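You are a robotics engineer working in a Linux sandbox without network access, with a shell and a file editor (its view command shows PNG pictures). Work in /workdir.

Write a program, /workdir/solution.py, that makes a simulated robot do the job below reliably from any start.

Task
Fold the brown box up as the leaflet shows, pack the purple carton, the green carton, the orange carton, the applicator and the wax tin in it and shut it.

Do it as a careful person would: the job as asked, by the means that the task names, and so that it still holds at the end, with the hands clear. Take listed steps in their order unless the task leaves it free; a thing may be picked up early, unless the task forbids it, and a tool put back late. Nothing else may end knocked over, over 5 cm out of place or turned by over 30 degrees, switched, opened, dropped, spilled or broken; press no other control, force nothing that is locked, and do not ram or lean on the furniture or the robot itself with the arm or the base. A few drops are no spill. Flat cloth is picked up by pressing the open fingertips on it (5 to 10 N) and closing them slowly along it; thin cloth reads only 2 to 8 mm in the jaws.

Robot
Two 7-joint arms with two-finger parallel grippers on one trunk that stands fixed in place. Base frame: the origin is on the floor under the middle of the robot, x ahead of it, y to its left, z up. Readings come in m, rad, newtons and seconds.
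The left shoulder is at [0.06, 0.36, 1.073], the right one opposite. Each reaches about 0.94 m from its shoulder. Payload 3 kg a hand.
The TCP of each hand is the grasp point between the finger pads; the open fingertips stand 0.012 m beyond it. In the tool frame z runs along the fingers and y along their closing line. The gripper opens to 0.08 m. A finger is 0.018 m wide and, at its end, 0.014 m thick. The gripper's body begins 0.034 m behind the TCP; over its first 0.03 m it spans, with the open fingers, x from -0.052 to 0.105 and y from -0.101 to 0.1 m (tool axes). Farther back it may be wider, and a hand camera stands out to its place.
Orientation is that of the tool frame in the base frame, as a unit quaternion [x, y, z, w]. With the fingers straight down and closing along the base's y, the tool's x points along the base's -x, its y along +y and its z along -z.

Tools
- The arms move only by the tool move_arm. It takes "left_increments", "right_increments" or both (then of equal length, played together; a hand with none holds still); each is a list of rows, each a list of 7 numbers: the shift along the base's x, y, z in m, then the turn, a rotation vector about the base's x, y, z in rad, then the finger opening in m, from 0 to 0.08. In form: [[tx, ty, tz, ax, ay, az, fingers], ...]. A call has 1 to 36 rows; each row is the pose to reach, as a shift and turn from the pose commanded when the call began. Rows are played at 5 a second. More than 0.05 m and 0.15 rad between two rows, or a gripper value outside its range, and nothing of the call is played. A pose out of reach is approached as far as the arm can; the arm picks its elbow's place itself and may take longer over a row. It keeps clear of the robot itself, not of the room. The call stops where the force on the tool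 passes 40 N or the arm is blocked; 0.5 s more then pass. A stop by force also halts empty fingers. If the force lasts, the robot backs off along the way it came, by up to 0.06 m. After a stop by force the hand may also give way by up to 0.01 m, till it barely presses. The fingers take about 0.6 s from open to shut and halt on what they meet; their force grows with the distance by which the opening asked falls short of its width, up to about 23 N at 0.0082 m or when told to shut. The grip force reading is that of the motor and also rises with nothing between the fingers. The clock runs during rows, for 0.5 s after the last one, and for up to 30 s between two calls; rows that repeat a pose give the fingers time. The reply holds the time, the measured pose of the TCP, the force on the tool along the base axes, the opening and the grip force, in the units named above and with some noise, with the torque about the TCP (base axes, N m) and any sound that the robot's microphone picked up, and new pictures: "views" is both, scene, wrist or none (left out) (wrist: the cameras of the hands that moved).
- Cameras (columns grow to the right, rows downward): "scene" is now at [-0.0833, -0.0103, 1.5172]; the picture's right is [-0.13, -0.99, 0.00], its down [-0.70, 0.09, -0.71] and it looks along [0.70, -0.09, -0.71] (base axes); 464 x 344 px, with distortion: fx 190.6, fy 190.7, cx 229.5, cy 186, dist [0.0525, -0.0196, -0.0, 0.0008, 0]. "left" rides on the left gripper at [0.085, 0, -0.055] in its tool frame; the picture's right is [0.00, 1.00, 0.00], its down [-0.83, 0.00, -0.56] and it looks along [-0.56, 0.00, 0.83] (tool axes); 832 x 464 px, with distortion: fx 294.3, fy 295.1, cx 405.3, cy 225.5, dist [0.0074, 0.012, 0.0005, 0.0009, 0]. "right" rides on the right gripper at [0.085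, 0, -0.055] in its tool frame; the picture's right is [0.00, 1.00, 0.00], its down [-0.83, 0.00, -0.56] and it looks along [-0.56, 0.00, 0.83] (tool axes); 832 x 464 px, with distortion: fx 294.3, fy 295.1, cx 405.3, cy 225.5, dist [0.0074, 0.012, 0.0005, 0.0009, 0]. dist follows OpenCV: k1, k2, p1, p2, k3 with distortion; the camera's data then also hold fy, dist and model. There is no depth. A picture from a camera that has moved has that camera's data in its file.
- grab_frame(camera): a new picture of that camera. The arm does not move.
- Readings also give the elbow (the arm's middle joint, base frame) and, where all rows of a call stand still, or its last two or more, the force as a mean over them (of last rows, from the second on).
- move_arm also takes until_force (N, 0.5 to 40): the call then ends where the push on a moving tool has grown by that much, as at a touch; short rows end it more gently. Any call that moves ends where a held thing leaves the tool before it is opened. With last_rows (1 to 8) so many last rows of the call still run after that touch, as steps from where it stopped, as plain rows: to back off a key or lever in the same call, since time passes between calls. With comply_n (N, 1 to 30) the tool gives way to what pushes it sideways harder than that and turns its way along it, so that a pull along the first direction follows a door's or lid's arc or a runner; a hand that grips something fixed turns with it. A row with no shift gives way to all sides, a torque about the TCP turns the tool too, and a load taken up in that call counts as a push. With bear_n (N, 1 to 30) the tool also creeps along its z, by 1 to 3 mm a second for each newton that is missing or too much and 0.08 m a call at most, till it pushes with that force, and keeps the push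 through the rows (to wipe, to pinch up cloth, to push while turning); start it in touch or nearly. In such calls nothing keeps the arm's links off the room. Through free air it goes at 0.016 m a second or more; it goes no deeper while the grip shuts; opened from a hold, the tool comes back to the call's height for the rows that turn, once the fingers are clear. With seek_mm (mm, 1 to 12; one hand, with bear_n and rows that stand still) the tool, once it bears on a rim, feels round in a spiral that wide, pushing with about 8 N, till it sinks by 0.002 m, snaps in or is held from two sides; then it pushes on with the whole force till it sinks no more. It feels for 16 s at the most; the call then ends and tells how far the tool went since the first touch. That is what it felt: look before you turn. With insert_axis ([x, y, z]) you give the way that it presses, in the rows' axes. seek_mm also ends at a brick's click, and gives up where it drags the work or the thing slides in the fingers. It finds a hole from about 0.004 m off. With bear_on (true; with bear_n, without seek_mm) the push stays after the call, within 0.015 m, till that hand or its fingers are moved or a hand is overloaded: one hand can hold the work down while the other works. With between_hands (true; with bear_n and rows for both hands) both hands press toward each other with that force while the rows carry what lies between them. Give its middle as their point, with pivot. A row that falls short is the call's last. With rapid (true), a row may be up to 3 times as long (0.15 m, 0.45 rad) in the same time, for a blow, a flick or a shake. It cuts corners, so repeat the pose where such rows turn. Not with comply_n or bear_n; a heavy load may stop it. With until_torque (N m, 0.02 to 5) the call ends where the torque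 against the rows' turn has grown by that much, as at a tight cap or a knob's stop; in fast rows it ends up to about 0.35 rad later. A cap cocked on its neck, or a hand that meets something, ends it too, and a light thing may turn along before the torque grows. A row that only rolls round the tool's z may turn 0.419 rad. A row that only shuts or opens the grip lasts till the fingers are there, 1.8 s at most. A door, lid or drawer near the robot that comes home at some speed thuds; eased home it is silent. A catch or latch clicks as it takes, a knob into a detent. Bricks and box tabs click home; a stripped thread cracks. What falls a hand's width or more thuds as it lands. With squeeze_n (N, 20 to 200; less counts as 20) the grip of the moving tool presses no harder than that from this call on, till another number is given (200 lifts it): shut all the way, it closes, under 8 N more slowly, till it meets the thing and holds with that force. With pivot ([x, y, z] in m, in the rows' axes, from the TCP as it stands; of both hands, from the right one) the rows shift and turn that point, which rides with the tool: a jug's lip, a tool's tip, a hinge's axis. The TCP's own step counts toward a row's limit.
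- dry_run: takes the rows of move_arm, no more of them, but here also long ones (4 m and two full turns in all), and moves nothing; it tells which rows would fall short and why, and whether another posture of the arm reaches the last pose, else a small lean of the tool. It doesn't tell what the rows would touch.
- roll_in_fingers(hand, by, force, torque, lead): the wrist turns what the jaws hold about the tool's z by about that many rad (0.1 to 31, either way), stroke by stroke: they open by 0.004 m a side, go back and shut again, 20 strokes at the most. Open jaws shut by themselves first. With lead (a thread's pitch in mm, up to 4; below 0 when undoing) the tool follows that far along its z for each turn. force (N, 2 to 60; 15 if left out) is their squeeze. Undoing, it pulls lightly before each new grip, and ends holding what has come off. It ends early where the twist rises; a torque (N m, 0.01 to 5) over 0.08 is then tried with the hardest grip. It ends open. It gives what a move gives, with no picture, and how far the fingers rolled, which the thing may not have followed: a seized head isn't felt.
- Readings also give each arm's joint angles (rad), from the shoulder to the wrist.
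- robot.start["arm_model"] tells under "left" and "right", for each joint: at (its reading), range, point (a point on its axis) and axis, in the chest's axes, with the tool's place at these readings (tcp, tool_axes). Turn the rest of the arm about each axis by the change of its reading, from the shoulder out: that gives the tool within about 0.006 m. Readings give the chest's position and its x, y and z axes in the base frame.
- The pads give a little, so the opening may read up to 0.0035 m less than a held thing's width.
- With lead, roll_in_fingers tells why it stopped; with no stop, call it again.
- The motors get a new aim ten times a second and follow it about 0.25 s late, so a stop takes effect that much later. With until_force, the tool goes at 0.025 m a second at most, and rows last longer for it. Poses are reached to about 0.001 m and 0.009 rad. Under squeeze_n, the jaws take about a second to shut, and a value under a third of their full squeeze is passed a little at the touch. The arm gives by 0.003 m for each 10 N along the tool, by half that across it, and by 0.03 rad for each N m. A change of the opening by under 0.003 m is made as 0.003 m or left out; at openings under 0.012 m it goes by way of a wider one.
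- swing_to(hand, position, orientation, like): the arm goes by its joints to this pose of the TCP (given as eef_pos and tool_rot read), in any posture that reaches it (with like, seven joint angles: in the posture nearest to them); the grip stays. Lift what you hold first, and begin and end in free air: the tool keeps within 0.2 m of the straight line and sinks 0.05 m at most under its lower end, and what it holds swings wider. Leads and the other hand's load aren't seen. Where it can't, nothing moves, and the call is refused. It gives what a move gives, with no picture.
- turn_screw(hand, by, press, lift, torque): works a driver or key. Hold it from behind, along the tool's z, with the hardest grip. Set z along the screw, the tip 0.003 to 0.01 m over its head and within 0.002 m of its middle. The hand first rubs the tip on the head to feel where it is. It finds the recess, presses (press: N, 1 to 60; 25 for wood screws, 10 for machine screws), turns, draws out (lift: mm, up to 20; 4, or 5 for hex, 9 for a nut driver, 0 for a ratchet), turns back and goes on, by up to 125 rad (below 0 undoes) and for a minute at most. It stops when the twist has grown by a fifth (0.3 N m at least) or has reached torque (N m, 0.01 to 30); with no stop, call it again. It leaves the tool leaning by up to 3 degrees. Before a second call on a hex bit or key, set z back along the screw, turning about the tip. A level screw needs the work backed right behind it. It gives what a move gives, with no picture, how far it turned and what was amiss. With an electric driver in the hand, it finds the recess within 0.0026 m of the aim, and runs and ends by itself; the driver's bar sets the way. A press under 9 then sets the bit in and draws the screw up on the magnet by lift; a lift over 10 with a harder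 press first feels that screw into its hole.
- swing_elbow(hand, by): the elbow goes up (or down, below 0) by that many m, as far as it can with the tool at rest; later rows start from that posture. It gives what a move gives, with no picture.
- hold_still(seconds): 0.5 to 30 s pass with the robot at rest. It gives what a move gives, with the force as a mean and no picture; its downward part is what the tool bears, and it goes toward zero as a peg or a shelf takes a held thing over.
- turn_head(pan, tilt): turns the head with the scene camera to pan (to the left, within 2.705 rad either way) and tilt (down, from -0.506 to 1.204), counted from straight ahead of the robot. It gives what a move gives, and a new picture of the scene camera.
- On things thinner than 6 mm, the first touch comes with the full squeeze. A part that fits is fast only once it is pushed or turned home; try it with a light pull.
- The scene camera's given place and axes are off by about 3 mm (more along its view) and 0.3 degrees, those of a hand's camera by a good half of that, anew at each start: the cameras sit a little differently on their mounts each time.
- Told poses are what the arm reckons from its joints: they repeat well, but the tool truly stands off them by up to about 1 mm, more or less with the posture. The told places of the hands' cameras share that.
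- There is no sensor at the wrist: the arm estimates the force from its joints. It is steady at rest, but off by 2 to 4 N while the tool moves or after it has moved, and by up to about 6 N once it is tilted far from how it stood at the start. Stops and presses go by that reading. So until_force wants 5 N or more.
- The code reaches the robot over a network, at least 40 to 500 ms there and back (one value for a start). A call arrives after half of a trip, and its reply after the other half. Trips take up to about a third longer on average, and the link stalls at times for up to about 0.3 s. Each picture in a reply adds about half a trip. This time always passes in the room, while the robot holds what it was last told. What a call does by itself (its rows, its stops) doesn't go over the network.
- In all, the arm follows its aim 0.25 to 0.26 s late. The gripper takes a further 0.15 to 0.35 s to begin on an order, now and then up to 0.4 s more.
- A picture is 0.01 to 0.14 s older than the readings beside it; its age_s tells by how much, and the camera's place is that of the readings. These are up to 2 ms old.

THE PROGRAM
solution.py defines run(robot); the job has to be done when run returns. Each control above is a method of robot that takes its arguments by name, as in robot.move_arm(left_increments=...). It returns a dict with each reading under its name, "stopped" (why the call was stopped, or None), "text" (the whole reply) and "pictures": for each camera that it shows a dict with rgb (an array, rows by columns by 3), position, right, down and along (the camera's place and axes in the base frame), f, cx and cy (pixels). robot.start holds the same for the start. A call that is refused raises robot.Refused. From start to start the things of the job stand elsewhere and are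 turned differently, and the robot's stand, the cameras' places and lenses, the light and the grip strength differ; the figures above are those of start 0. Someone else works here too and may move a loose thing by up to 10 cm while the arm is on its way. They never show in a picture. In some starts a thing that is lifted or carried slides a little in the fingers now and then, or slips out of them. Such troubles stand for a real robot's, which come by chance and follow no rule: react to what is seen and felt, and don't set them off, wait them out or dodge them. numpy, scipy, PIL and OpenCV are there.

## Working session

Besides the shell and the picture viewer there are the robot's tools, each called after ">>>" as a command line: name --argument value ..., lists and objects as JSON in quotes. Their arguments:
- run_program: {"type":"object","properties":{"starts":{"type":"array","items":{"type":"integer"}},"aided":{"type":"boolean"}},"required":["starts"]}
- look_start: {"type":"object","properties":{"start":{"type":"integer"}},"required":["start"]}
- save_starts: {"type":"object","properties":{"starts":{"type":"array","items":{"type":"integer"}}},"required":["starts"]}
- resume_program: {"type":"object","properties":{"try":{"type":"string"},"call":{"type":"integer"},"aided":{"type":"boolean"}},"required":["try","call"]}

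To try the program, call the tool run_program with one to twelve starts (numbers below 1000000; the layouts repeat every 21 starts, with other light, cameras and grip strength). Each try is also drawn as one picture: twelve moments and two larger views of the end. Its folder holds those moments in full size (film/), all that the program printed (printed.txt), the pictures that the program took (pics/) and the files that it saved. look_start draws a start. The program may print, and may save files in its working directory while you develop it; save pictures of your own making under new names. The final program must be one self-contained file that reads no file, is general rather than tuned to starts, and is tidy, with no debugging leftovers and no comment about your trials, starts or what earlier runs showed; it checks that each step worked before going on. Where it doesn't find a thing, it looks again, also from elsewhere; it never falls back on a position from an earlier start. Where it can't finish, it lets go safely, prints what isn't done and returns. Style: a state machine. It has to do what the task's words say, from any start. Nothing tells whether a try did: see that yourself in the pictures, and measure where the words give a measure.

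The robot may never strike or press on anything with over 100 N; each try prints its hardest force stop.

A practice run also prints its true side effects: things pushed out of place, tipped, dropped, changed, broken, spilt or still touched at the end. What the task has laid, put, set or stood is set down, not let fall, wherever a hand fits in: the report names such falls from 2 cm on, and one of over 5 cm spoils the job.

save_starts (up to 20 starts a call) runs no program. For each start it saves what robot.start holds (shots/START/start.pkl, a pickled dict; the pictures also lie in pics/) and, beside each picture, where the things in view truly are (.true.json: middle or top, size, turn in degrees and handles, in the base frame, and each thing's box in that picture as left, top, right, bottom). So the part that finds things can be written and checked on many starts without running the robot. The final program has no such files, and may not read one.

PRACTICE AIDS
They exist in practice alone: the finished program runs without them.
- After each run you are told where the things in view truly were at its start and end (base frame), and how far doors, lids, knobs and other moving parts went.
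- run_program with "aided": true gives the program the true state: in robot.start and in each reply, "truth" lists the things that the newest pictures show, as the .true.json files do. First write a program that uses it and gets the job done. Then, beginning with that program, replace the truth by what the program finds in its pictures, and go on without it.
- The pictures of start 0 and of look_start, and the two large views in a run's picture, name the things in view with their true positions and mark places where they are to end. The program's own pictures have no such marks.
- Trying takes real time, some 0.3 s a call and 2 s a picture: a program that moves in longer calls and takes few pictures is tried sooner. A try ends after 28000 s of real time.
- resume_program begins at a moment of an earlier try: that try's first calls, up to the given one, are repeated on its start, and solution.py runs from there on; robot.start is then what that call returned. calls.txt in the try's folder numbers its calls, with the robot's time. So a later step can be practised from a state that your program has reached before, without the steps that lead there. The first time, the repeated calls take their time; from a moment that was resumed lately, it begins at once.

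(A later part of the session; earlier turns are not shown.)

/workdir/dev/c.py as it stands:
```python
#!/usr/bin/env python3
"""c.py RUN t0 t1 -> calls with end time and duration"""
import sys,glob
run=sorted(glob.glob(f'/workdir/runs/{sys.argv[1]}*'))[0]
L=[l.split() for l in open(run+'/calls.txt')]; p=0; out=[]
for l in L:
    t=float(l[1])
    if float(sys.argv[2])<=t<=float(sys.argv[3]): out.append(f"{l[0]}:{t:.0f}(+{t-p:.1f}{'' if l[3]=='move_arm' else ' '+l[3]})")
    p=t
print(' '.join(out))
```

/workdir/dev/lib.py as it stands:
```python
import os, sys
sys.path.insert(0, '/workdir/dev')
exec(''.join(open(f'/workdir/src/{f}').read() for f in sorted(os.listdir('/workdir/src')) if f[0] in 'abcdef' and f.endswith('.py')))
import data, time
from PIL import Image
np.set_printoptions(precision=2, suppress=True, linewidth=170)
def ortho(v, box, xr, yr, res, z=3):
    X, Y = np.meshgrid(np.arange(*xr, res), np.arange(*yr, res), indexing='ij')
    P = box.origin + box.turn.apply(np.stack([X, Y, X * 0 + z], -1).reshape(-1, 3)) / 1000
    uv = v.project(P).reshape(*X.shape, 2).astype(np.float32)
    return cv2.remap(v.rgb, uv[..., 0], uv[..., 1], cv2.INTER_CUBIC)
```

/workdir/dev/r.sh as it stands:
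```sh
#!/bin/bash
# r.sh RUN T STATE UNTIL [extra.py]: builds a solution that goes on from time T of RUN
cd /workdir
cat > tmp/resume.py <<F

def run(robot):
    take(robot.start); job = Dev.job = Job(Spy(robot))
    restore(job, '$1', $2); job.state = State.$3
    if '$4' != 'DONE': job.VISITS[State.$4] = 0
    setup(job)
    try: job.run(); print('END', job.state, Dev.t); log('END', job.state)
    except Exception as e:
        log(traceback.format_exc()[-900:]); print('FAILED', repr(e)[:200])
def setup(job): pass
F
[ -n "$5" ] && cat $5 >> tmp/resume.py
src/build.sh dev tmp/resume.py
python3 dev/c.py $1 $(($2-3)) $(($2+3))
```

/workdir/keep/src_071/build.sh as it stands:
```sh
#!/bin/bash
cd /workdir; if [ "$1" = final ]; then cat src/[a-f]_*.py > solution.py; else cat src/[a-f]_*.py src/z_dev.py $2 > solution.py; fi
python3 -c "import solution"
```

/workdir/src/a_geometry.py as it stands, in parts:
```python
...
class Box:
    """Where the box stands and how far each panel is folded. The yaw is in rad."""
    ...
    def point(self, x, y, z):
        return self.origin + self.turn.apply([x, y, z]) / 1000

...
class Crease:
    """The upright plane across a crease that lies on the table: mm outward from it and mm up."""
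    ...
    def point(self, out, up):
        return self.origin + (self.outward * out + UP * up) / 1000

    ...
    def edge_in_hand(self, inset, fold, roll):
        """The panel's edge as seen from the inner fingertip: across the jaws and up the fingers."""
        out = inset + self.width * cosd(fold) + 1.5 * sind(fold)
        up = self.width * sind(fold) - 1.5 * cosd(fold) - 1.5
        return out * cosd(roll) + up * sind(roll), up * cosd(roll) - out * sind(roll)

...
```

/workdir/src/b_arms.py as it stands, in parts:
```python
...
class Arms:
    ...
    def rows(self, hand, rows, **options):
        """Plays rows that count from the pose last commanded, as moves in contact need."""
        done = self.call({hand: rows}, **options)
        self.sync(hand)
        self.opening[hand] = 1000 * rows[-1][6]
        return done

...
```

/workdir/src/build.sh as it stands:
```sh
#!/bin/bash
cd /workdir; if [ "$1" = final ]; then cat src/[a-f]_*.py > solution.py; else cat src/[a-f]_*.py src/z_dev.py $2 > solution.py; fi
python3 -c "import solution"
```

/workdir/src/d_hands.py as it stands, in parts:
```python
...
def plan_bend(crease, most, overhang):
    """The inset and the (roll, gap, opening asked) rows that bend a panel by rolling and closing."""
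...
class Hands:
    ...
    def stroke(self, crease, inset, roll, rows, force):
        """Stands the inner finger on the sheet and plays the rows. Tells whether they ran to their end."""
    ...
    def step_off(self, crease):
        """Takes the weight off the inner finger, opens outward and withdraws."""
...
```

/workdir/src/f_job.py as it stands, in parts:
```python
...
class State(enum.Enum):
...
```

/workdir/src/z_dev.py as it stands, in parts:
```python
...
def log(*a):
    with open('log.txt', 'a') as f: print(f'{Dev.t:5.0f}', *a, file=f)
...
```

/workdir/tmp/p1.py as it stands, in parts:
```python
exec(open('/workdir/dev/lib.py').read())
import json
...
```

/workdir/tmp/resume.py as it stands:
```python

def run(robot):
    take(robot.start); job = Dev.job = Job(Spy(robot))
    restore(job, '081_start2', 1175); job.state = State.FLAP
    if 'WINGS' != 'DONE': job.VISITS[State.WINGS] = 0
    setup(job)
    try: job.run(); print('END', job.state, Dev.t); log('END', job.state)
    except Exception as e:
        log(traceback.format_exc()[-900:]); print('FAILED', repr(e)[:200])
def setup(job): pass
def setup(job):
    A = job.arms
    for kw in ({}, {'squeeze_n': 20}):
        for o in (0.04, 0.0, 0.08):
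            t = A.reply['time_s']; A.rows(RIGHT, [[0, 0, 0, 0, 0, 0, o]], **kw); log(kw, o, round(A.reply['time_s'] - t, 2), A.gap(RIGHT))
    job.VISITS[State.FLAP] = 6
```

>>> resume_program --try "081_start2" --call 457 --aided true

```text
start 2: the program ran to its end; ended at 1326 s after 69 calls; force stops 4, the hardest at 40 N; side effects: none; picture: runs/083_start2/film.png
truly, at the start (base frame, m): brown box middle [0.669, -0.187, 0.741], turned 168.0 degrees; purple carton middle [0.617, 0.2, 0.757], turned -107.0 degrees; brown box inside top [0.668, -0.189, 0.743], turned 168.0 degrees; green carton middle [0.679, 0.18, 0.753], turned -107.0 degrees; orange carton middle [0.74, 0.161, 0.754], turned -107.0 degrees; applicator middle [0.797, 0.144, 0.755], turned -107.0 degrees; wax tin middle [0.859, 0.124, 0.754], turned -107.0 degrees; brown box right side middle [0.544, -0.16, 0.741], turned to -0.0 degrees (shut 90.0, open 0.0); brown box right back ear middle [0.519, -0.275, 0.741], turned to 0.0 degrees (shut 90.0, open 0.0); brown box back wall middle [0.644, -0.303, 0.741], turned to -0.0 degrees (shut 90.0, open 0.0); brown box right front ear middle [0.568, -0.045, 0.741], turned to -0.0 degrees (shut 90.0, open 0.0); blue goods tray middle [0.737, 0.162, 0.744], turned -107.0 degrees; brown box front wall middle [0.694, -0.071, 0.741], turned to -0.0 degrees (shut 90.0, open 0.0); brown box right lid wing middle [0.505, -0.392, 0.741], turned to 0.0 degrees (shut 90.0, open 0.0); brown box wall top middle [0.7, -0.042, 0.741], turned to -0.0 degrees (shut 90.0, open 0.0); brown box lid middle [0.621, -0.413, 0.741], turned to 0.0 degrees (shut 90.0, open 0.0)
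truly, at the end (base frame, m): brown box middle [0.627, -0.123, 0.742], turned -179.0 degrees; purple carton middle [0.617, 0.2, 0.757], turned -107.0 degrees; brown box inside top [0.627, -0.124, 0.743], turned -179.0 degrees; green carton middle [0.679, 0.18, 0.753], turned -107.0 degrees; orange carton middle [0.74, 0.161, 0.754], turned -107.0 degrees; applicator middle [0.797, 0.144, 0.755], turned -107.0 degrees; wax tin middle [0.859, 0.124, 0.754], turned -107.0 degrees; brown box lid flap middle [0.632, -0.458, 0.754], turned to 35.3 degrees (shut 90.0, open 0.0); teal towel middle [0.698, -0.671, 0.759], its own corners [[0.714, -0.663, 0.741], [0.76, -0.75, 0.741], [0.714, -0.702, 0.79], [0.592, -0.605, 0.741]], 28% lying open; brown box right lid wing middle [0.513, -0.359, 0.742], turned to 0.6 degrees (shut 90.0, open 0.0); brown box lid middle [0.63, -0.354, 0.741], turned to 0.0 degrees (shut 90.0, open 0.0); blue goods tray middle [0.737, 0.162, 0.744], turned -107.0 degrees; brown box right back ear middle [0.547, -0.233, 0.768], turned to 43.4 degrees (shut 90.0, open 0.0)
truly, parts that move: brown box right side turns from 90 (shut) to 0 (open) degrees: -0 at the start, -0 to 89.5 on the way, 89.5 at the end; brown box right back ear turns from 90 (shut) to 0 (open) degrees: 0 at the start, 0 to 43.4 on the way, 43.4 at the end; brown box back wall turns from 90 (shut) to 0 (open) degrees: -0 at the start, -0.1 to 0.3 on the way, -0 at the end; brown box right front ear turns from 90 (shut) to 0 (open) degrees: -0 at the start, -0 to 89.6 on the way, 89.6 at the end; brown box front wall turns from 90 (shut) to 0 (open) degrees: -0 at the start, -0 to 89.5 on the way, 89.5 at the end; brown box right lid wing turns from 90 (shut) to 0 (open) degrees: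 0 at the start, 0 to 0.6 on the way, 0.6 at the end; brown box wall top turns from 90 (shut) to 0 (open) degrees: -0 at the start, -0 to 92.4 on the way, 92.4 at the end; brown box lid turns from 90 (shut) to 0 (open) degrees: 0 at the start, 0 to 1.9 on the way, 0 at the end
Could not fold the lid's flap. Not done: fold the lid's flap; fold the lid's wings; raise the back wall; pack the goods; shut the lid.
END State.FLAP 1326.0
```

```bash
cd /workdir && cat runs/083_start2/log.txt | cut -c1-100
```

```text
 1176 {} 0.04 1.7 40.0
 1178 {} 0.0 1.3 0.0
 1179 {} 0.08 1.4 79.69999999999999
 1182 {'squeeze_n': 20} 0.04 2.8 39.699999999999996
 1184 {'squeeze_n': 20} 0.0 2.6 0.0
 1186 {'squeeze_n': 20} 0.08 1.6 80.0
 1186 bend 140 fold 30 w 45 call 6
 1195    STOP stopped in row 10 (right hand): the force on the tool passed its limit at 4
 1195    end roll 10.9 inset 50.3 gap 68.0 grip 1 F 2,3
 1199    parked left [-2.05  0.71  2.02  2.51 -0.72  1.1  -1.12]
 1207    box (0.628,-0.128,+0.1) FW=90 WT=92 IW=87 FL=31 RS=90 RFE=90 RBE=43 LS=90 LFE=90 LBE=48 q0.
 1207 carry call 16
 1229    box (0.630,-0.151,+0.1)  q0.93
 1229 bend 140 fold 31 w 45 call 26
 1242    STOP stopped in row 11 (right hand): the force on the tool passed its limit at 4
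 1242    end roll 14.9 inset 49.4 gap 61.4 grip 0 F 3,4
 1254    box (0.629,-0.126,+0.2) FL=35 q0.94
 1254 carry call 37
 1275    box (0.629,-0.150,+0.5)  q0.93
 1275 bend 140 fold 35 w 45 call 47
 1287    STOP stopped in row 7 (right hand): the force on the tool passed its limit at 40
 1287    end roll 4.6 inset 51.3 gap 73.4 grip 0 F -0,2
 1298    box (0.628,-0.142,+0.6)  q0.95
 1298 bend 140 fold 34 w 45 call 58
 1311    STOP stopped in row 7 (right hand): the force on the tool passed its limit at 40
 1311    end roll 5.0 inset 50.4 gap 71.9 grip 0 F 2,3
 1326    parked right [-2.15  0.78  1.78  2.31 -0.83  1.19 -1.48]
 1326 END State.FLAP
```

```bash
cd /workdir && cat > tmp/x1.py <<'E'
def setup(job):
    H = job.hands; box = job.box
    for k in range(5):
        c = Crease(box, 'flap'); c.origin = c.point(-65, 0)
        log('dummy'); H.stroke(c, *plan_bend(c, 100, False), force=20); H.step_off(c)
    job.VISITS[State.FLAP] = 0
E
dev/r.sh 081_start2 1175 FLAP WINGS tmp/x1.py; python3 - <<'E'
exec(open('/workdir/dev/lib.py').read())
b=Box(.63,-.15,math.pi)
for f in (15,22,31,40,47):
    b.folds['flap']=f; c=Crease(b,'flap'); inset,roll,rows=plan_bend(c,140,False)
    print(f,round(inset,1),round(c.edge_in_hand(inset,f,roll)[1],1),[(float(round(r,0)),round(g),round(a)) for r,g,a in rows[2:16]],len(rows))
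E
```

```text
456:1174(+3.9) 457:1174(+0.1 grab_frame)
15 45.1 7.9 [(0.0, 79, 75), (3.0, 78, 75), (6.0, 78, 75), (8.0, 77, 75), (10.0, 75, 75), (13.0, 74, 72), (16.0, 73, 72), (18.0, 71, 69), (20.0, 69, 69), (23.0, 67, 65), (26.0, 65, 65), (28.0, 62, 60), (30.0, 60, 60)] 15
22 46.6 13.2 [(0.0, 79, 77), (3.0, 78, 77), (6.0, 77, 77), (8.0, 76, 74), (10.0, 74, 74), (13.0, 72, 70), (16.0, 70, 70), (18.0, 68, 66), (20.0, 66, 66), (23.0, 63, 61), (26.0, 60, 61), (28.0, 57, 55), (30.0, 53, 51)] 15
31 49.5 19.6 [(0.0, 79, 77), (3.0, 78, 77), (6.0, 76, 77), (8.0, 74, 72), (10.0, 72, 72), (13.0, 69, 67), (16.0, 66, 67), (18.0, 63, 61), (20.0, 59, 57), (23.0, 55, 53), (26.0, 49, 47), (28.0, 42, 40), (28.0, 39, 37), (28.0, 36, 34)] 20
40 52.5 22.4 [(2.0, 79, 77), (5.0, 77, 77), (8.0, 75, 73), (10.0, 72, 73), (12.0, 69, 67), (15.0, 65, 63), (18.0, 61, 59), (20.0, 55, 53), (22.0, 48, 46), (25.0, 38, 36), (28.0, 37, 36), (28.0, 34, 32), (28.0, 31, 29), (27.0, 28, 26)] 17
47 54.7 22.0 [(6.0, 79, 77), (8.0, 76, 77), (10.0, 74, 72), (13.0, 70, 68), (16.0, 66, 64), (18.0, 62, 60), (20.0, 55, 53), (23.0, 45, 43), (26.0, 40, 38), (28.0, 39, 38), (28.0, 36, 34), (28.0, 33, 31), (28.0, 30, 28), (26.0, 30, 28)] 16
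```

>>> resume_program --try "081_start2" --call 457 --aided true

```text
start 2: the program ran to its end; ended at 1257 s after 37 calls; force stops 2, the hardest at 40 N; side effects: none; picture: runs/084_start2/film.png
truly, at the start (base frame, m): brown box middle [0.669, -0.187, 0.741], turned 168.0 degrees; purple carton middle [0.617, 0.2, 0.757], turned -107.0 degrees; brown box inside top [0.668, -0.189, 0.743], turned 168.0 degrees; green carton middle [0.679, 0.18, 0.753], turned -107.0 degrees; orange carton middle [0.74, 0.161, 0.754], turned -107.0 degrees; applicator middle [0.797, 0.144, 0.755], turned -107.0 degrees; wax tin middle [0.859, 0.124, 0.754], turned -107.0 degrees; brown box right side middle [0.544, -0.16, 0.741], turned to -0.0 degrees (shut 90.0, open 0.0); brown box right back ear middle [0.519, -0.275, 0.741], turned to 0.0 degrees (shut 90.0, open 0.0); brown box back wall middle [0.644, -0.303, 0.741], turned to -0.0 degrees (shut 90.0, open 0.0); brown box right front ear middle [0.568, -0.045, 0.741], turned to -0.0 degrees (shut 90.0, open 0.0); blue goods tray middle [0.737, 0.162, 0.744], turned -107.0 degrees; brown box front wall middle [0.694, -0.071, 0.741], turned to -0.0 degrees (shut 90.0, open 0.0); brown box right lid wing middle [0.505, -0.392, 0.741], turned to 0.0 degrees (shut 90.0, open 0.0); brown box wall top middle [0.7, -0.042, 0.741], turned to -0.0 degrees (shut 90.0, open 0.0); brown box lid middle [0.621, -0.413, 0.741], turned to 0.0 degrees (shut 90.0, open 0.0)
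truly, at the end (base frame, m): brown box middle [0.631, -0.137, 0.741], turned 179.0 degrees; purple carton middle [0.617, 0.2, 0.757], turned -107.0 degrees; brown box inside top [0.631, -0.138, 0.743], turned 179.0 degrees; green carton middle [0.679, 0.18, 0.753], turned -107.0 degrees; orange carton middle [0.74, 0.161, 0.754], turned -107.0 degrees; applicator middle [0.797, 0.144, 0.755], turned -107.0 degrees; wax tin middle [0.859, 0.124, 0.754], turned -107.0 degrees; brown box lid flap middle [0.628, -0.473, 0.753], turned to 30.6 degrees (shut 90.0, open 0.0); teal towel middle [0.698, -0.671, 0.759], its own corners [[0.714, -0.663, 0.741], [0.76, -0.75, 0.741], [0.714, -0.702, 0.79], [0.592, -0.605, 0.741]], 28% lying open; brown box right lid wing middle [0.511, -0.37, 0.742], turned to 0.9 degrees (shut 90.0, open 0.0); brown box lid middle [0.629, -0.368, 0.741], turned to -0.0 degrees (shut 90.0, open 0.0); brown box right back ear middle [0.548, -0.245, 0.768], turned to 43.3 degrees (shut 90.0, open 0.0); blue goods tray middle [0.737, 0.162, 0.744], turned -107.0 degrees; brown box left lid wing middle [0.747, -0.373, 0.742], turned to 0.6 degrees (shut 90.0, open 0.0)
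truly, parts that move: brown box right side turns from 90 (shut) to 0 (open) degrees: -0 at the start, -0 to 89.5 on the way, 89.5 at the end; brown box right back ear turns from 90 (shut) to 0 (open) degrees: 0 at the start, 0 to 43.3 on the way, 43.3 at the end; brown box back wall turns from 90 (shut) to 0 (open) degrees: -0 at the start, -0.1 to -0 on the way, -0 at the end; brown box right front ear turns from 90 (shut) to 0 (open) degrees: -0 at the start, -0 to -0 on the way, -0 at the end; brown box front wall turns from 90 (shut) to 0 (open) degrees: -0 at the start, -0 to -0 on the way, -0 at the end; brown box right lid wing turns from 90 (shut) to 0 (open) degrees: 0 at the start, 0 to 0.9 on the way, 0.9 at the end; brown box wall top turns from 90 (shut) to 0 (open) degrees: -0 at the start, -0 to -0 on the way, -0 at the end; brown box lid turns from 90 (shut) to 0 (open) degrees: 0 at the start, 0 to 0.1 on the way, -0 at the end
Could not fold the lid's flap. Not done: fold the lid's flap; fold the lid's wings; raise the back wall; pack the goods; shut the lid.
END State.FLAP 1257.0
```

```bash
cd /workdir && cat runs/084_start2/log.txt | cut -c1-100
```

```text
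 1174 dummy
 1186    STOP stopped in row 13 (right hand): the force on the tool passed its limit at 4
 1186    end roll 21.4 inset 47.9 gap 49.1 grip 0 F 1,4
 1189 dummy
 1199    end roll 29.0 inset 46.7 gap 41.2 grip 0 F 10,20
 1202 dummy
 1214    end roll 28.7 inset 45.8 gap 40.7 grip 0 F 11,21
 1217 dummy
 1228    end roll 29.0 inset 46.9 gap 40.8 grip 0 F 9,20
 1231 dummy
 1241    STOP stopped in row 14 (right hand): the force on the tool passed its limit at 4
 1241    end roll 28.2 inset 47.7 gap 42.4 grip 0 F 1,7
 1248    parked left [-2.05  0.71  2.01  2.51 -0.72  1.11 -1.11]
 1257    parked right [-2.16  0.78  1.78  2.31 -0.83  1.19 -1.48]
 1257 END State.FLAP
```

```bash
cd /workdir; ls; wc -l src/*
```

```text
dev
keep
pics
runs
shots
solution.py
src
start0
tmp
   239 src/a_geometry.py
   168 src/b_arms.py
     3 src/build.sh
   526 src/c_eyes.py
   525 src/d_hands.py
   168 src/e_pack.py
   243 src/f_job.py
   165 src/z_dev.py
  2037 total
```

```bash
cd /workdir; cat src/a_geometry.py src/b_arms.py
```

```text
"""Folds a mailer box from its flat blank, packs five goods in it and shuts it.

The job is a state machine (class Job). Each state makes one move (class Hands), looks at the
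outcome through the wrist cameras (class Eyes) and picks the next state from what it sees.

Places in the room are in metres. Places on the box are in millimetres, in its own axes: X points
to the side wall nearest the robot, Y to the lid, Z up. Angles are in degrees unless noted.
"""
import collections
import contextlib
import enum
import functools
import math
import re

import cv2
import numpy as np
from scipy.spatial.transform import Rotation as Rot

LEFT, RIGHT = 'left', 'right'
OTHER = {LEFT: RIGHT, RIGHT: LEFT}
UP = np.array([0.0, 0.0, 1.0])
TABLE = 0.74        # height of the table top
TIP = 0.012         # from the TCP to the fingertips
CARD = 3.0          # thickness of the card, mm
REACH = 0.712       # longest usable stretch of an arm
SHOULDER = {LEFT: np.array([0.06, 0.36, 1.073]), RIGHT: np.array([0.06, -0.36, 1.073])}
WRIST_MIDDLE = {LEFT: -1.45, RIGHT: 1.3}    # middle of each hand's range of turn, rad


class Setback(Exception):
    """A move or a look went wrong; the state may be tried again."""


# ---------------------------------------------------------------------------- geometry

def sind(angle):
    return math.sin(math.radians(angle))


def cosd(angle):
    return math.cos(math.radians(angle))


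def tand(angle):
    return math.tan(math.radians(angle))


def atand(y, x):
    return math.degrees(math.atan2(y, x))


def wrap(angle, period=2 * math.pi):
    return (angle + period / 2) % period - period / 2


def unit(v):
    return np.asarray(v, float) / np.linalg.norm(v)


def turn_about(axis, angle):
    return Rot.from_rotvec(np.asarray(axis, float) * math.radians(angle))


def tool_turn(fingers, camera):
    """Orientation with the fingers along one direction and the hand's camera towards another."""
    z = unit(fingers)
    y = unit(np.cross(z, camera))
    return Rot.from_matrix(np.column_stack([np.cross(y, z), y, z]))


def stretch(hand, tip, turn):
    """How far the arm must stretch to put its fingertips at this pose."""
    z = turn.apply(UP)
    span = tip - 0.219 * z - SHOULDER[hand]
    along = span @ z
    return math.hypot(along, np.linalg.norm(span - along * z) - 0.088)


def hand_yaw(hand, turn):
    """The hand's turn about the vertical, unwrapped to the range of its wrist, rad."""
    back, z = turn.apply([-1, 0, 0]), turn.apply(UP)
    axis = np.cross(z, -UP)
    if np.linalg.norm(axis) > 1e-6:
        back = Rot.from_rotvec(unit(axis) * math.atan2(np.linalg.norm(axis), -z[2])).apply(back)
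    return WRIST_MIDDLE[hand] + wrap(math.atan2(back[1], back[0]) - WRIST_MIDDLE[hand])


def leaned(pose, axis, angle, pivot=0.0):
    """The pose tilted about an axis through the point that lies pivot above the fingertips."""
    tilt = turn_about(axis, angle)
    return (pose[0] + UP * pivot - tilt.apply(UP * pivot), tilt * pose[1], *pose[2:])


def lean_needed(hand, poses, axis, pivot=0.0):
    """The least tilt that brings all these poses within reach."""
    for angle in range(40):
        if all(stretch(hand, *leaned(p, axis, angle, pivot)[:2]) <= REACH for p in poses):
            break
    return angle


# ---------------------------------------------------------------------------- the box

Panel = collections.namedtuple('Panel', 'parent hinge outward outline')


def mirrored(half):
    return half + [(-x, y) for x, y in reversed(half)]


def blank_panels():
    """The panels as they lie in the flat blank. Each outline begins and ends at the hinge."""
    panels = {
        'base': Panel(None, (0, 0), (0, 0), mirrored([(101.5, -91.5), (101.5, 91.5)])),
        'front': Panel('base', (0, -91.5), (0, -1), mirrored([(103, -91.5), (103, -144.5)])),
        'ridge': Panel('front', (0, -144.5), (0, -1), mirrored([(98.6, -144.5), (98.6, -151.5)])),
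        'inner': Panel('ridge', (0, -151.5), (0, -1), mirrored(
            [(98.6, -151.5), (96, -202.7), (74, -202.7), (73, -205.7), (42, -205.7), (41, -202.7)])),
        'back': Panel('base', (0, 91.5), (0, 1), mirrored([(101.5, 91.5), (101.5, 144.5)])),
        'lid': Panel('back', (0, 144.5), (0, 1), mirrored([(97, 144.5), (97, 317)])),
        'flap': Panel('lid', (0, 317), (0, 1), mirrored([(93, 317), (81, 362)])),
    }
    side = [(101.5, -88.5), (154.5, -88.5), (154.5, 88.5), (101.5, 88.5)]
    ear = [(104.5, 88.5), (104.5, 148.5), (142.5, 148.5), (152.5, 128.5), (152.5, 88.5)]
    wing = [(97, 151.5), (108, 154), (120, 163), (133, 181.5), (142, 200), (142, 294.5), (97, 310.5)]
    for name, sx in (('near', 1), ('far', -1)):
        panels[f'{name} side'] = Panel('base', (sx * 101.5, 0), (sx, 0), [(sx * x, y) for x, y in side])
        panels[f'{name} wing'] = Panel('lid', (sx * 97, 255), (sx, 0), [(sx * x, y) for x, y in wing])
        for end, sy in (('front', -1), ('back', 1)):
            panels[f'{name} {end} ear'] = Panel(
                f'{name} side', (sx * 128, sy * 88.5), (0, sy), [(sx * x, sy * y) for x, y in ear])
    return panels


PANELS = blank_panels()
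HINGED = list(PANELS)[1:]
SIDES = ['near side', 'far side']
FRONT_EARS = ['far front ear', 'near front ear']
BACK_EARS = ['near back ear', 'far back ear']
WINGS = ['near wing', 'far wing']


class Box:
    """Where the box stands and how far each panel is folded. The yaw is in rad."""

    def __init__(self, x, y, yaw, folds=None):
        self.origin = np.array([x, y, TABLE])
        self.yaw = yaw
        self.turn = Rot.from_euler('z', yaw)
        self.folds = dict(folds or dict.fromkeys(HINGED, 0.0))

    def point(self, x, y, z):
        return self.origin + self.turn.apply([x, y, z]) / 1000

    def way(self, x, y, z):
        return self.turn.apply([x, y, z])

    def local(self, point):
        return self.turn.inv().apply(np.asarray(point) - self.origin) * 1000

    def holds(self, point):
        """Whether the point lies over the box's floor."""
        x, y, _ = self.local(point)
        return abs(x) < 100 and abs(y) < 88

    def lid_point(self, back, lid, x, along, below=0.0):
        """A point of the lid, given the folds of the back wall and of the lid."""
        slope = back + lid
        return self.point(x, 91.5 + 53 * cosd(back) + along * cosd(slope) - below * sind(slope),
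                          1.5 + 53 * sind(back) + along * sind(slope) + below * cosd(slope))

    def top(self):
        """The height of the box's highest point."""
        frames = panel_frames(self.folds)
        return TABLE + max((np.array(PANELS[name].outline) @ turn[0, 2, :2] + shift[0, 2]).max()
                           for name, (turn, shift) in frames.items()) / 1000


def panel_frames(folds):
    """The turns and shifts that take each panel from the flat blank to the folded box.

    A fold may be an array of angles; all turns and shifts are stacks.
    """
    frames = {'base': (np.eye(3)[None], np.zeros((1, 3)))}
    for name in HINGED:
        panel = PANELS[name]
        pivot = np.array([*panel.hinge, CARD / 2])
        fold = Rot.from_rotvec(np.outer(np.radians(folds[name]), np.cross([*panel.outward, 0], UP))).as_matrix()
        turn, shift = frames[panel.parent]
        frames[name] = (turn @ fold, shift + (turn @ (pivot - fold @ pivot)[..., None])[..., 0])
    return frames


class Crease:
    """The upright plane across a crease that lies on the table: mm outward from it and mm up."""

    WIDTH = {'near side': 53, 'far side': 53, 'near wing': 45, 'far wing': 45, 'flap': 45,
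             'ridge': 58.5, 'front': 53}

    def __init__(self, box, name, x=0.0):
        panel = PANELS[name]
        self.origin = box.point(panel.hinge[0] + x, panel.hinge[1], 0)
        self.outward = box.way(*panel.outward, 0)
        self.along = box.way(abs(panel.outward[1]), abs(panel.outward[0]), 0)
        self.width = self.WIDTH[name]
        self.fold = box.folds[name] + (box.folds['inner'] if name == 'ridge' else 0)

    def point(self, out, up):
        return self.origin + (self.outward * out + UP * up) / 1000

    def local(self, point):
        return np.array([(point - self.origin) @ self.outward, point[2] - TABLE]) * 1000

    def turn(self, roll):
        """A hand that closes across the crease, its outer finger raised by the roll."""
        return tool_turn(sind(roll) * self.outward - cosd(roll) * UP, self.along)

    def stance(self, inset, roll, gap, height=CARD):
        """The pose whose inner finger stands so far inside the crease."""
        half = gap / 2 + 9
        return self.point(half * cosd(roll) - inset, height + half * sind(roll)), self.turn(roll)

    def edge_in_hand(self, inset, fold, roll):
        """The panel's edge as seen from the inner fingertip: across the jaws and up the fingers."""
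        out = inset + self.width * cosd(fold) + 1.5 * sind(fold)
        up = self.width * sind(fold) - 1.5 * cosd(fold) - 1.5
        return out * cosd(roll) + up * sind(roll), up * cosd(roll) - out * sind(roll)

    def gap_at(self, inset, fold, roll):
        """The opening at which the outer finger touches the panel."""
        if fold < 90 + roll:
            return self.edge_in_hand(inset, fold, roll)[0] - 9
        return (inset * sind(fold) + 1.5 + 1.5 * cosd(fold)) / sind(fold - roll) - 9

    def inset_for(self, roll):
        """The inset at which the outer finger of the open hand touches the panel's edge."""
        return (89 / cosd(roll) - self.width * cosd(self.fold) - 1.5 * sind(self.fold)
                - (self.width * sind(self.fold) - CARD) * tand(roll))


# ---------------------------------------------------------------------------- the arms

class Arms:
    """Moves the fingertips along waypoints (tip, turn[, opening in mm]) and keeps the readings."""

    TRAVEL_HEIGHT = 0.87
    ELBOW_OUT = [-2.0, 0.7, 1.9, 2.4, -0.75, 1.1, -1.3]     # the posture of a parked arm, rad

    def __init__(self, robot):
        self.robot = robot
        self.reply = robot.start
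        self.clicks = 0
        self.opening = {h: min(80.0, self.gap(h)) for h in (LEFT, RIGHT)}
        self.aim = {h: self.pose(h) for h in (LEFT, RIGHT)}

    def pose(self, hand):
        turn = Rot.from_quat(self.reply[hand + '_tool_rot'])
        return np.array(self.reply[hand + '_eef_pos']) + turn.apply(UP * TIP), turn

    def tip(self, hand):
        return self.pose(hand)[0]

    def force(self, hand):
        return np.array(self.reply[hand + '_force'])

    def gap(self, hand):
        return 1000 * self.reply[hand + '_opening']

    def grip(self, hand):
        return self.reply[hand + '_gripper_force']

    def sync(self, hand):
        self.aim[hand] = self.pose(hand)

    @staticmethod
    def increments(start, poses):
        """The rows of move_arm that lead from start through the poses."""
        tcp = start[0] - start[1].apply(UP * TIP)
        return [[*(tip - turn.apply(UP * TIP) - tcp), *(turn * start[1].inv()).as_rotvec(), gap / 1000]
                for tip, turn, gap in poses]

    def call(self, rows, **options):
        """One move_arm. Tells whether it ran to its end."""
        rows = {h + '_increments': np.array(r, float).tolist() for h, r in rows.items()}
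        try:
            self.reply = self.robot.move_arm(**rows, views='none', **options)
        except self.robot.Refused as refusal:
            raise Setback(f'a move was refused: {refusal}') from refusal
        self.clicks += self.reply['text'].count('click')
        return not self.reply['stopped']

    def interpolate(self, hand, waypoints, step):
        """Poses close enough for rows, turning the way round that the wrist allows."""
        (tip0, turn0), gap = self.aim[hand], self.opening[hand]
        poses = []
        for tip, turn, *opening in waypoints:
            gap = opening[0] if opening else gap
            yaw0, yaw = hand_yaw(hand, turn0), hand_yaw(hand, turn)
            lean0, lean = turn0 * Rot.from_euler('z', yaw0), turn * Rot.from_euler('z', yaw)
            tilt = (lean * lean0.inv()).as_rotvec()
            rows = max(np.linalg.norm(tip - tip0) / step, (np.linalg.norm(tilt) + abs(yaw - yaw0)) / 0.13)
            for s in np.linspace(0, 1, max(1, math.ceil(rows - 1e-6)) + 1)[1:]:
                between = Rot.from_rotvec(tilt * s) * lean0 * Rot.from_euler('z', -yaw0 - (yaw - yaw0) * s)
                poses.append((tip0 + (tip - tip0) * s, between, gap))
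            tip0, turn0 = tip, turn
        return poses

    def follow(self, waypoints, step=0.04, laden=False, **options):
        """Plays the waypoints of one or both hands. Tells whether the hands got there.

        Card that slips off a finger stops a call too; only a laden hand stays stopped then.
        """
        paths = {h: self.interpolate(h, w, step) for h, w in waypoints.items()}
        count = max(len(path) for path in paths.values())
        for path in paths.values():
            path += [path[-1]] * (count - len(path))
        first = 0
        while first < count:
            end = first + 1
            while end < min(count, first + 36) and all(
                    (path[end][1] * self.aim[h][1].inv()).magnitude() < 2.8 for h, path in paths.items()):
                end += 1
            done = self.call({h: self.increments(self.aim[h], path[first:end]) for h, path in paths.items()},
                             **options)
            if not done and not laden and 'held thing' in self.reply['stopped']:
                first = min(end - 1, first + int(re.search(r'row (\d+)', self.reply['stopped'])[1]) - 1)
                for hand in paths:
                    self.sync(hand)
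                continue
            for hand, path in paths.items():
                self.aim[hand], self.opening[hand] = path[end - 1][:2], path[end - 1][2]
            if not (done and all(self.arrived(hand) for hand in paths)):
                for hand in paths:
                    self.sync(hand)
                return False
            first = end
        return True

    def arrived(self, hand):
        (tip, turn), (aim, aim_turn) = self.pose(hand), self.aim[hand]
        give = 0.006 + 0.0007 * np.linalg.norm(self.force(hand))
        return np.linalg.norm(tip - aim) < give and (turn * aim_turn.inv()).magnitude() < 0.08

    def move(self, hand, *waypoints, **options):
        return self.follow({hand: waypoints}, **options)

    def must(self, hand, *waypoints, **options):
        if not self.move(hand, *waypoints, **options):
            raise Setback(f"the {hand} hand did not arrive ({self.reply['stopped'] or 'out of reach'})")
        return True

    def shift(self, hand, by, *opening, **options):
        tip, turn = self.aim[hand]
        return self.move(hand, (tip + by, turn, *opening), **options)

    def set_jaws(self, hand, opening):
        return self.shift(hand, np.zeros(3), opening)

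    def rows(self, hand, rows, **options):
        """Plays rows that count from the pose last commanded, as moves in contact need."""
        done = self.call({hand: rows}, **options)
        self.sync(hand)
        self.opening[hand] = 1000 * rows[-1][6]
        return done

    def nudge(self, hand, shifts, **options):
        return self.rows(hand, [[*by, 0, 0, 0, self.opening[hand] / 1000] for by in shifts], **options)

    def route(self, hand, tip, turn, opening, height=TRAVEL_HEIGHT):
        """Waypoints up, across and down."""
        self.sync(hand)
        here, here_turn = self.aim[hand]
        rise = [(np.array([*here[:2], height]), here_turn)] if here[2] < height - 0.005 else []
        return rise + [(np.array([*tip[:2], max(height, tip[2])]), turn, opening), (tip, turn)]

    def travel(self, hand, tip, turn, opening, height=TRAVEL_HEIGHT):
        self.must(hand, *self.route(hand, tip, turn, opening, height))

    def park(self, hand):
        """Takes the hand up and out to its own side, clear of the other arm and of the view."""
        aside = np.array([0, 1.0 if hand == LEFT else -1.0, 0])
        place, upright = np.array([0.48, 0.40 if hand == LEFT else -0.60, 1.0]), tool_turn(-UP, aside)
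        for last in (False, True):
            self.sync(hand)
            tip, turn = self.aim[hand]
            if np.linalg.norm(tip - place) < 0.01:
                break
            risen = np.array([*tip[:2], max(tip[2], 0.86)])
            away = risen + 0.3 * (place - risen)
            if not (self.must if last else self.move)(hand, (risen, turn), (away, turn), (place, upright, 80)):
                self.shift(OTHER[hand], 0.05 * (UP - aside))
        if self.cramped(hand):
            with contextlib.suppress(self.robot.Refused):
                self.reply = self.robot.swing_to(hand=hand, position=(place + UP * TIP).tolist(),
                                                 orientation=upright.as_quat().tolist(), like=self.ELBOW_OUT)
            self.sync(hand)

    def cramped(self, hand):
        """Whether the shoulder stands so that the arm could not reach across."""
        return self.reply[hand + '_joint angles'][1] < 0.1

    def wait(self, seconds):
        self.reply = self.robot.hold_still(seconds=seconds)

    def picture(self, camera):
        return self.robot.grab_frame(camera=camera)['pictures'][camera]
```

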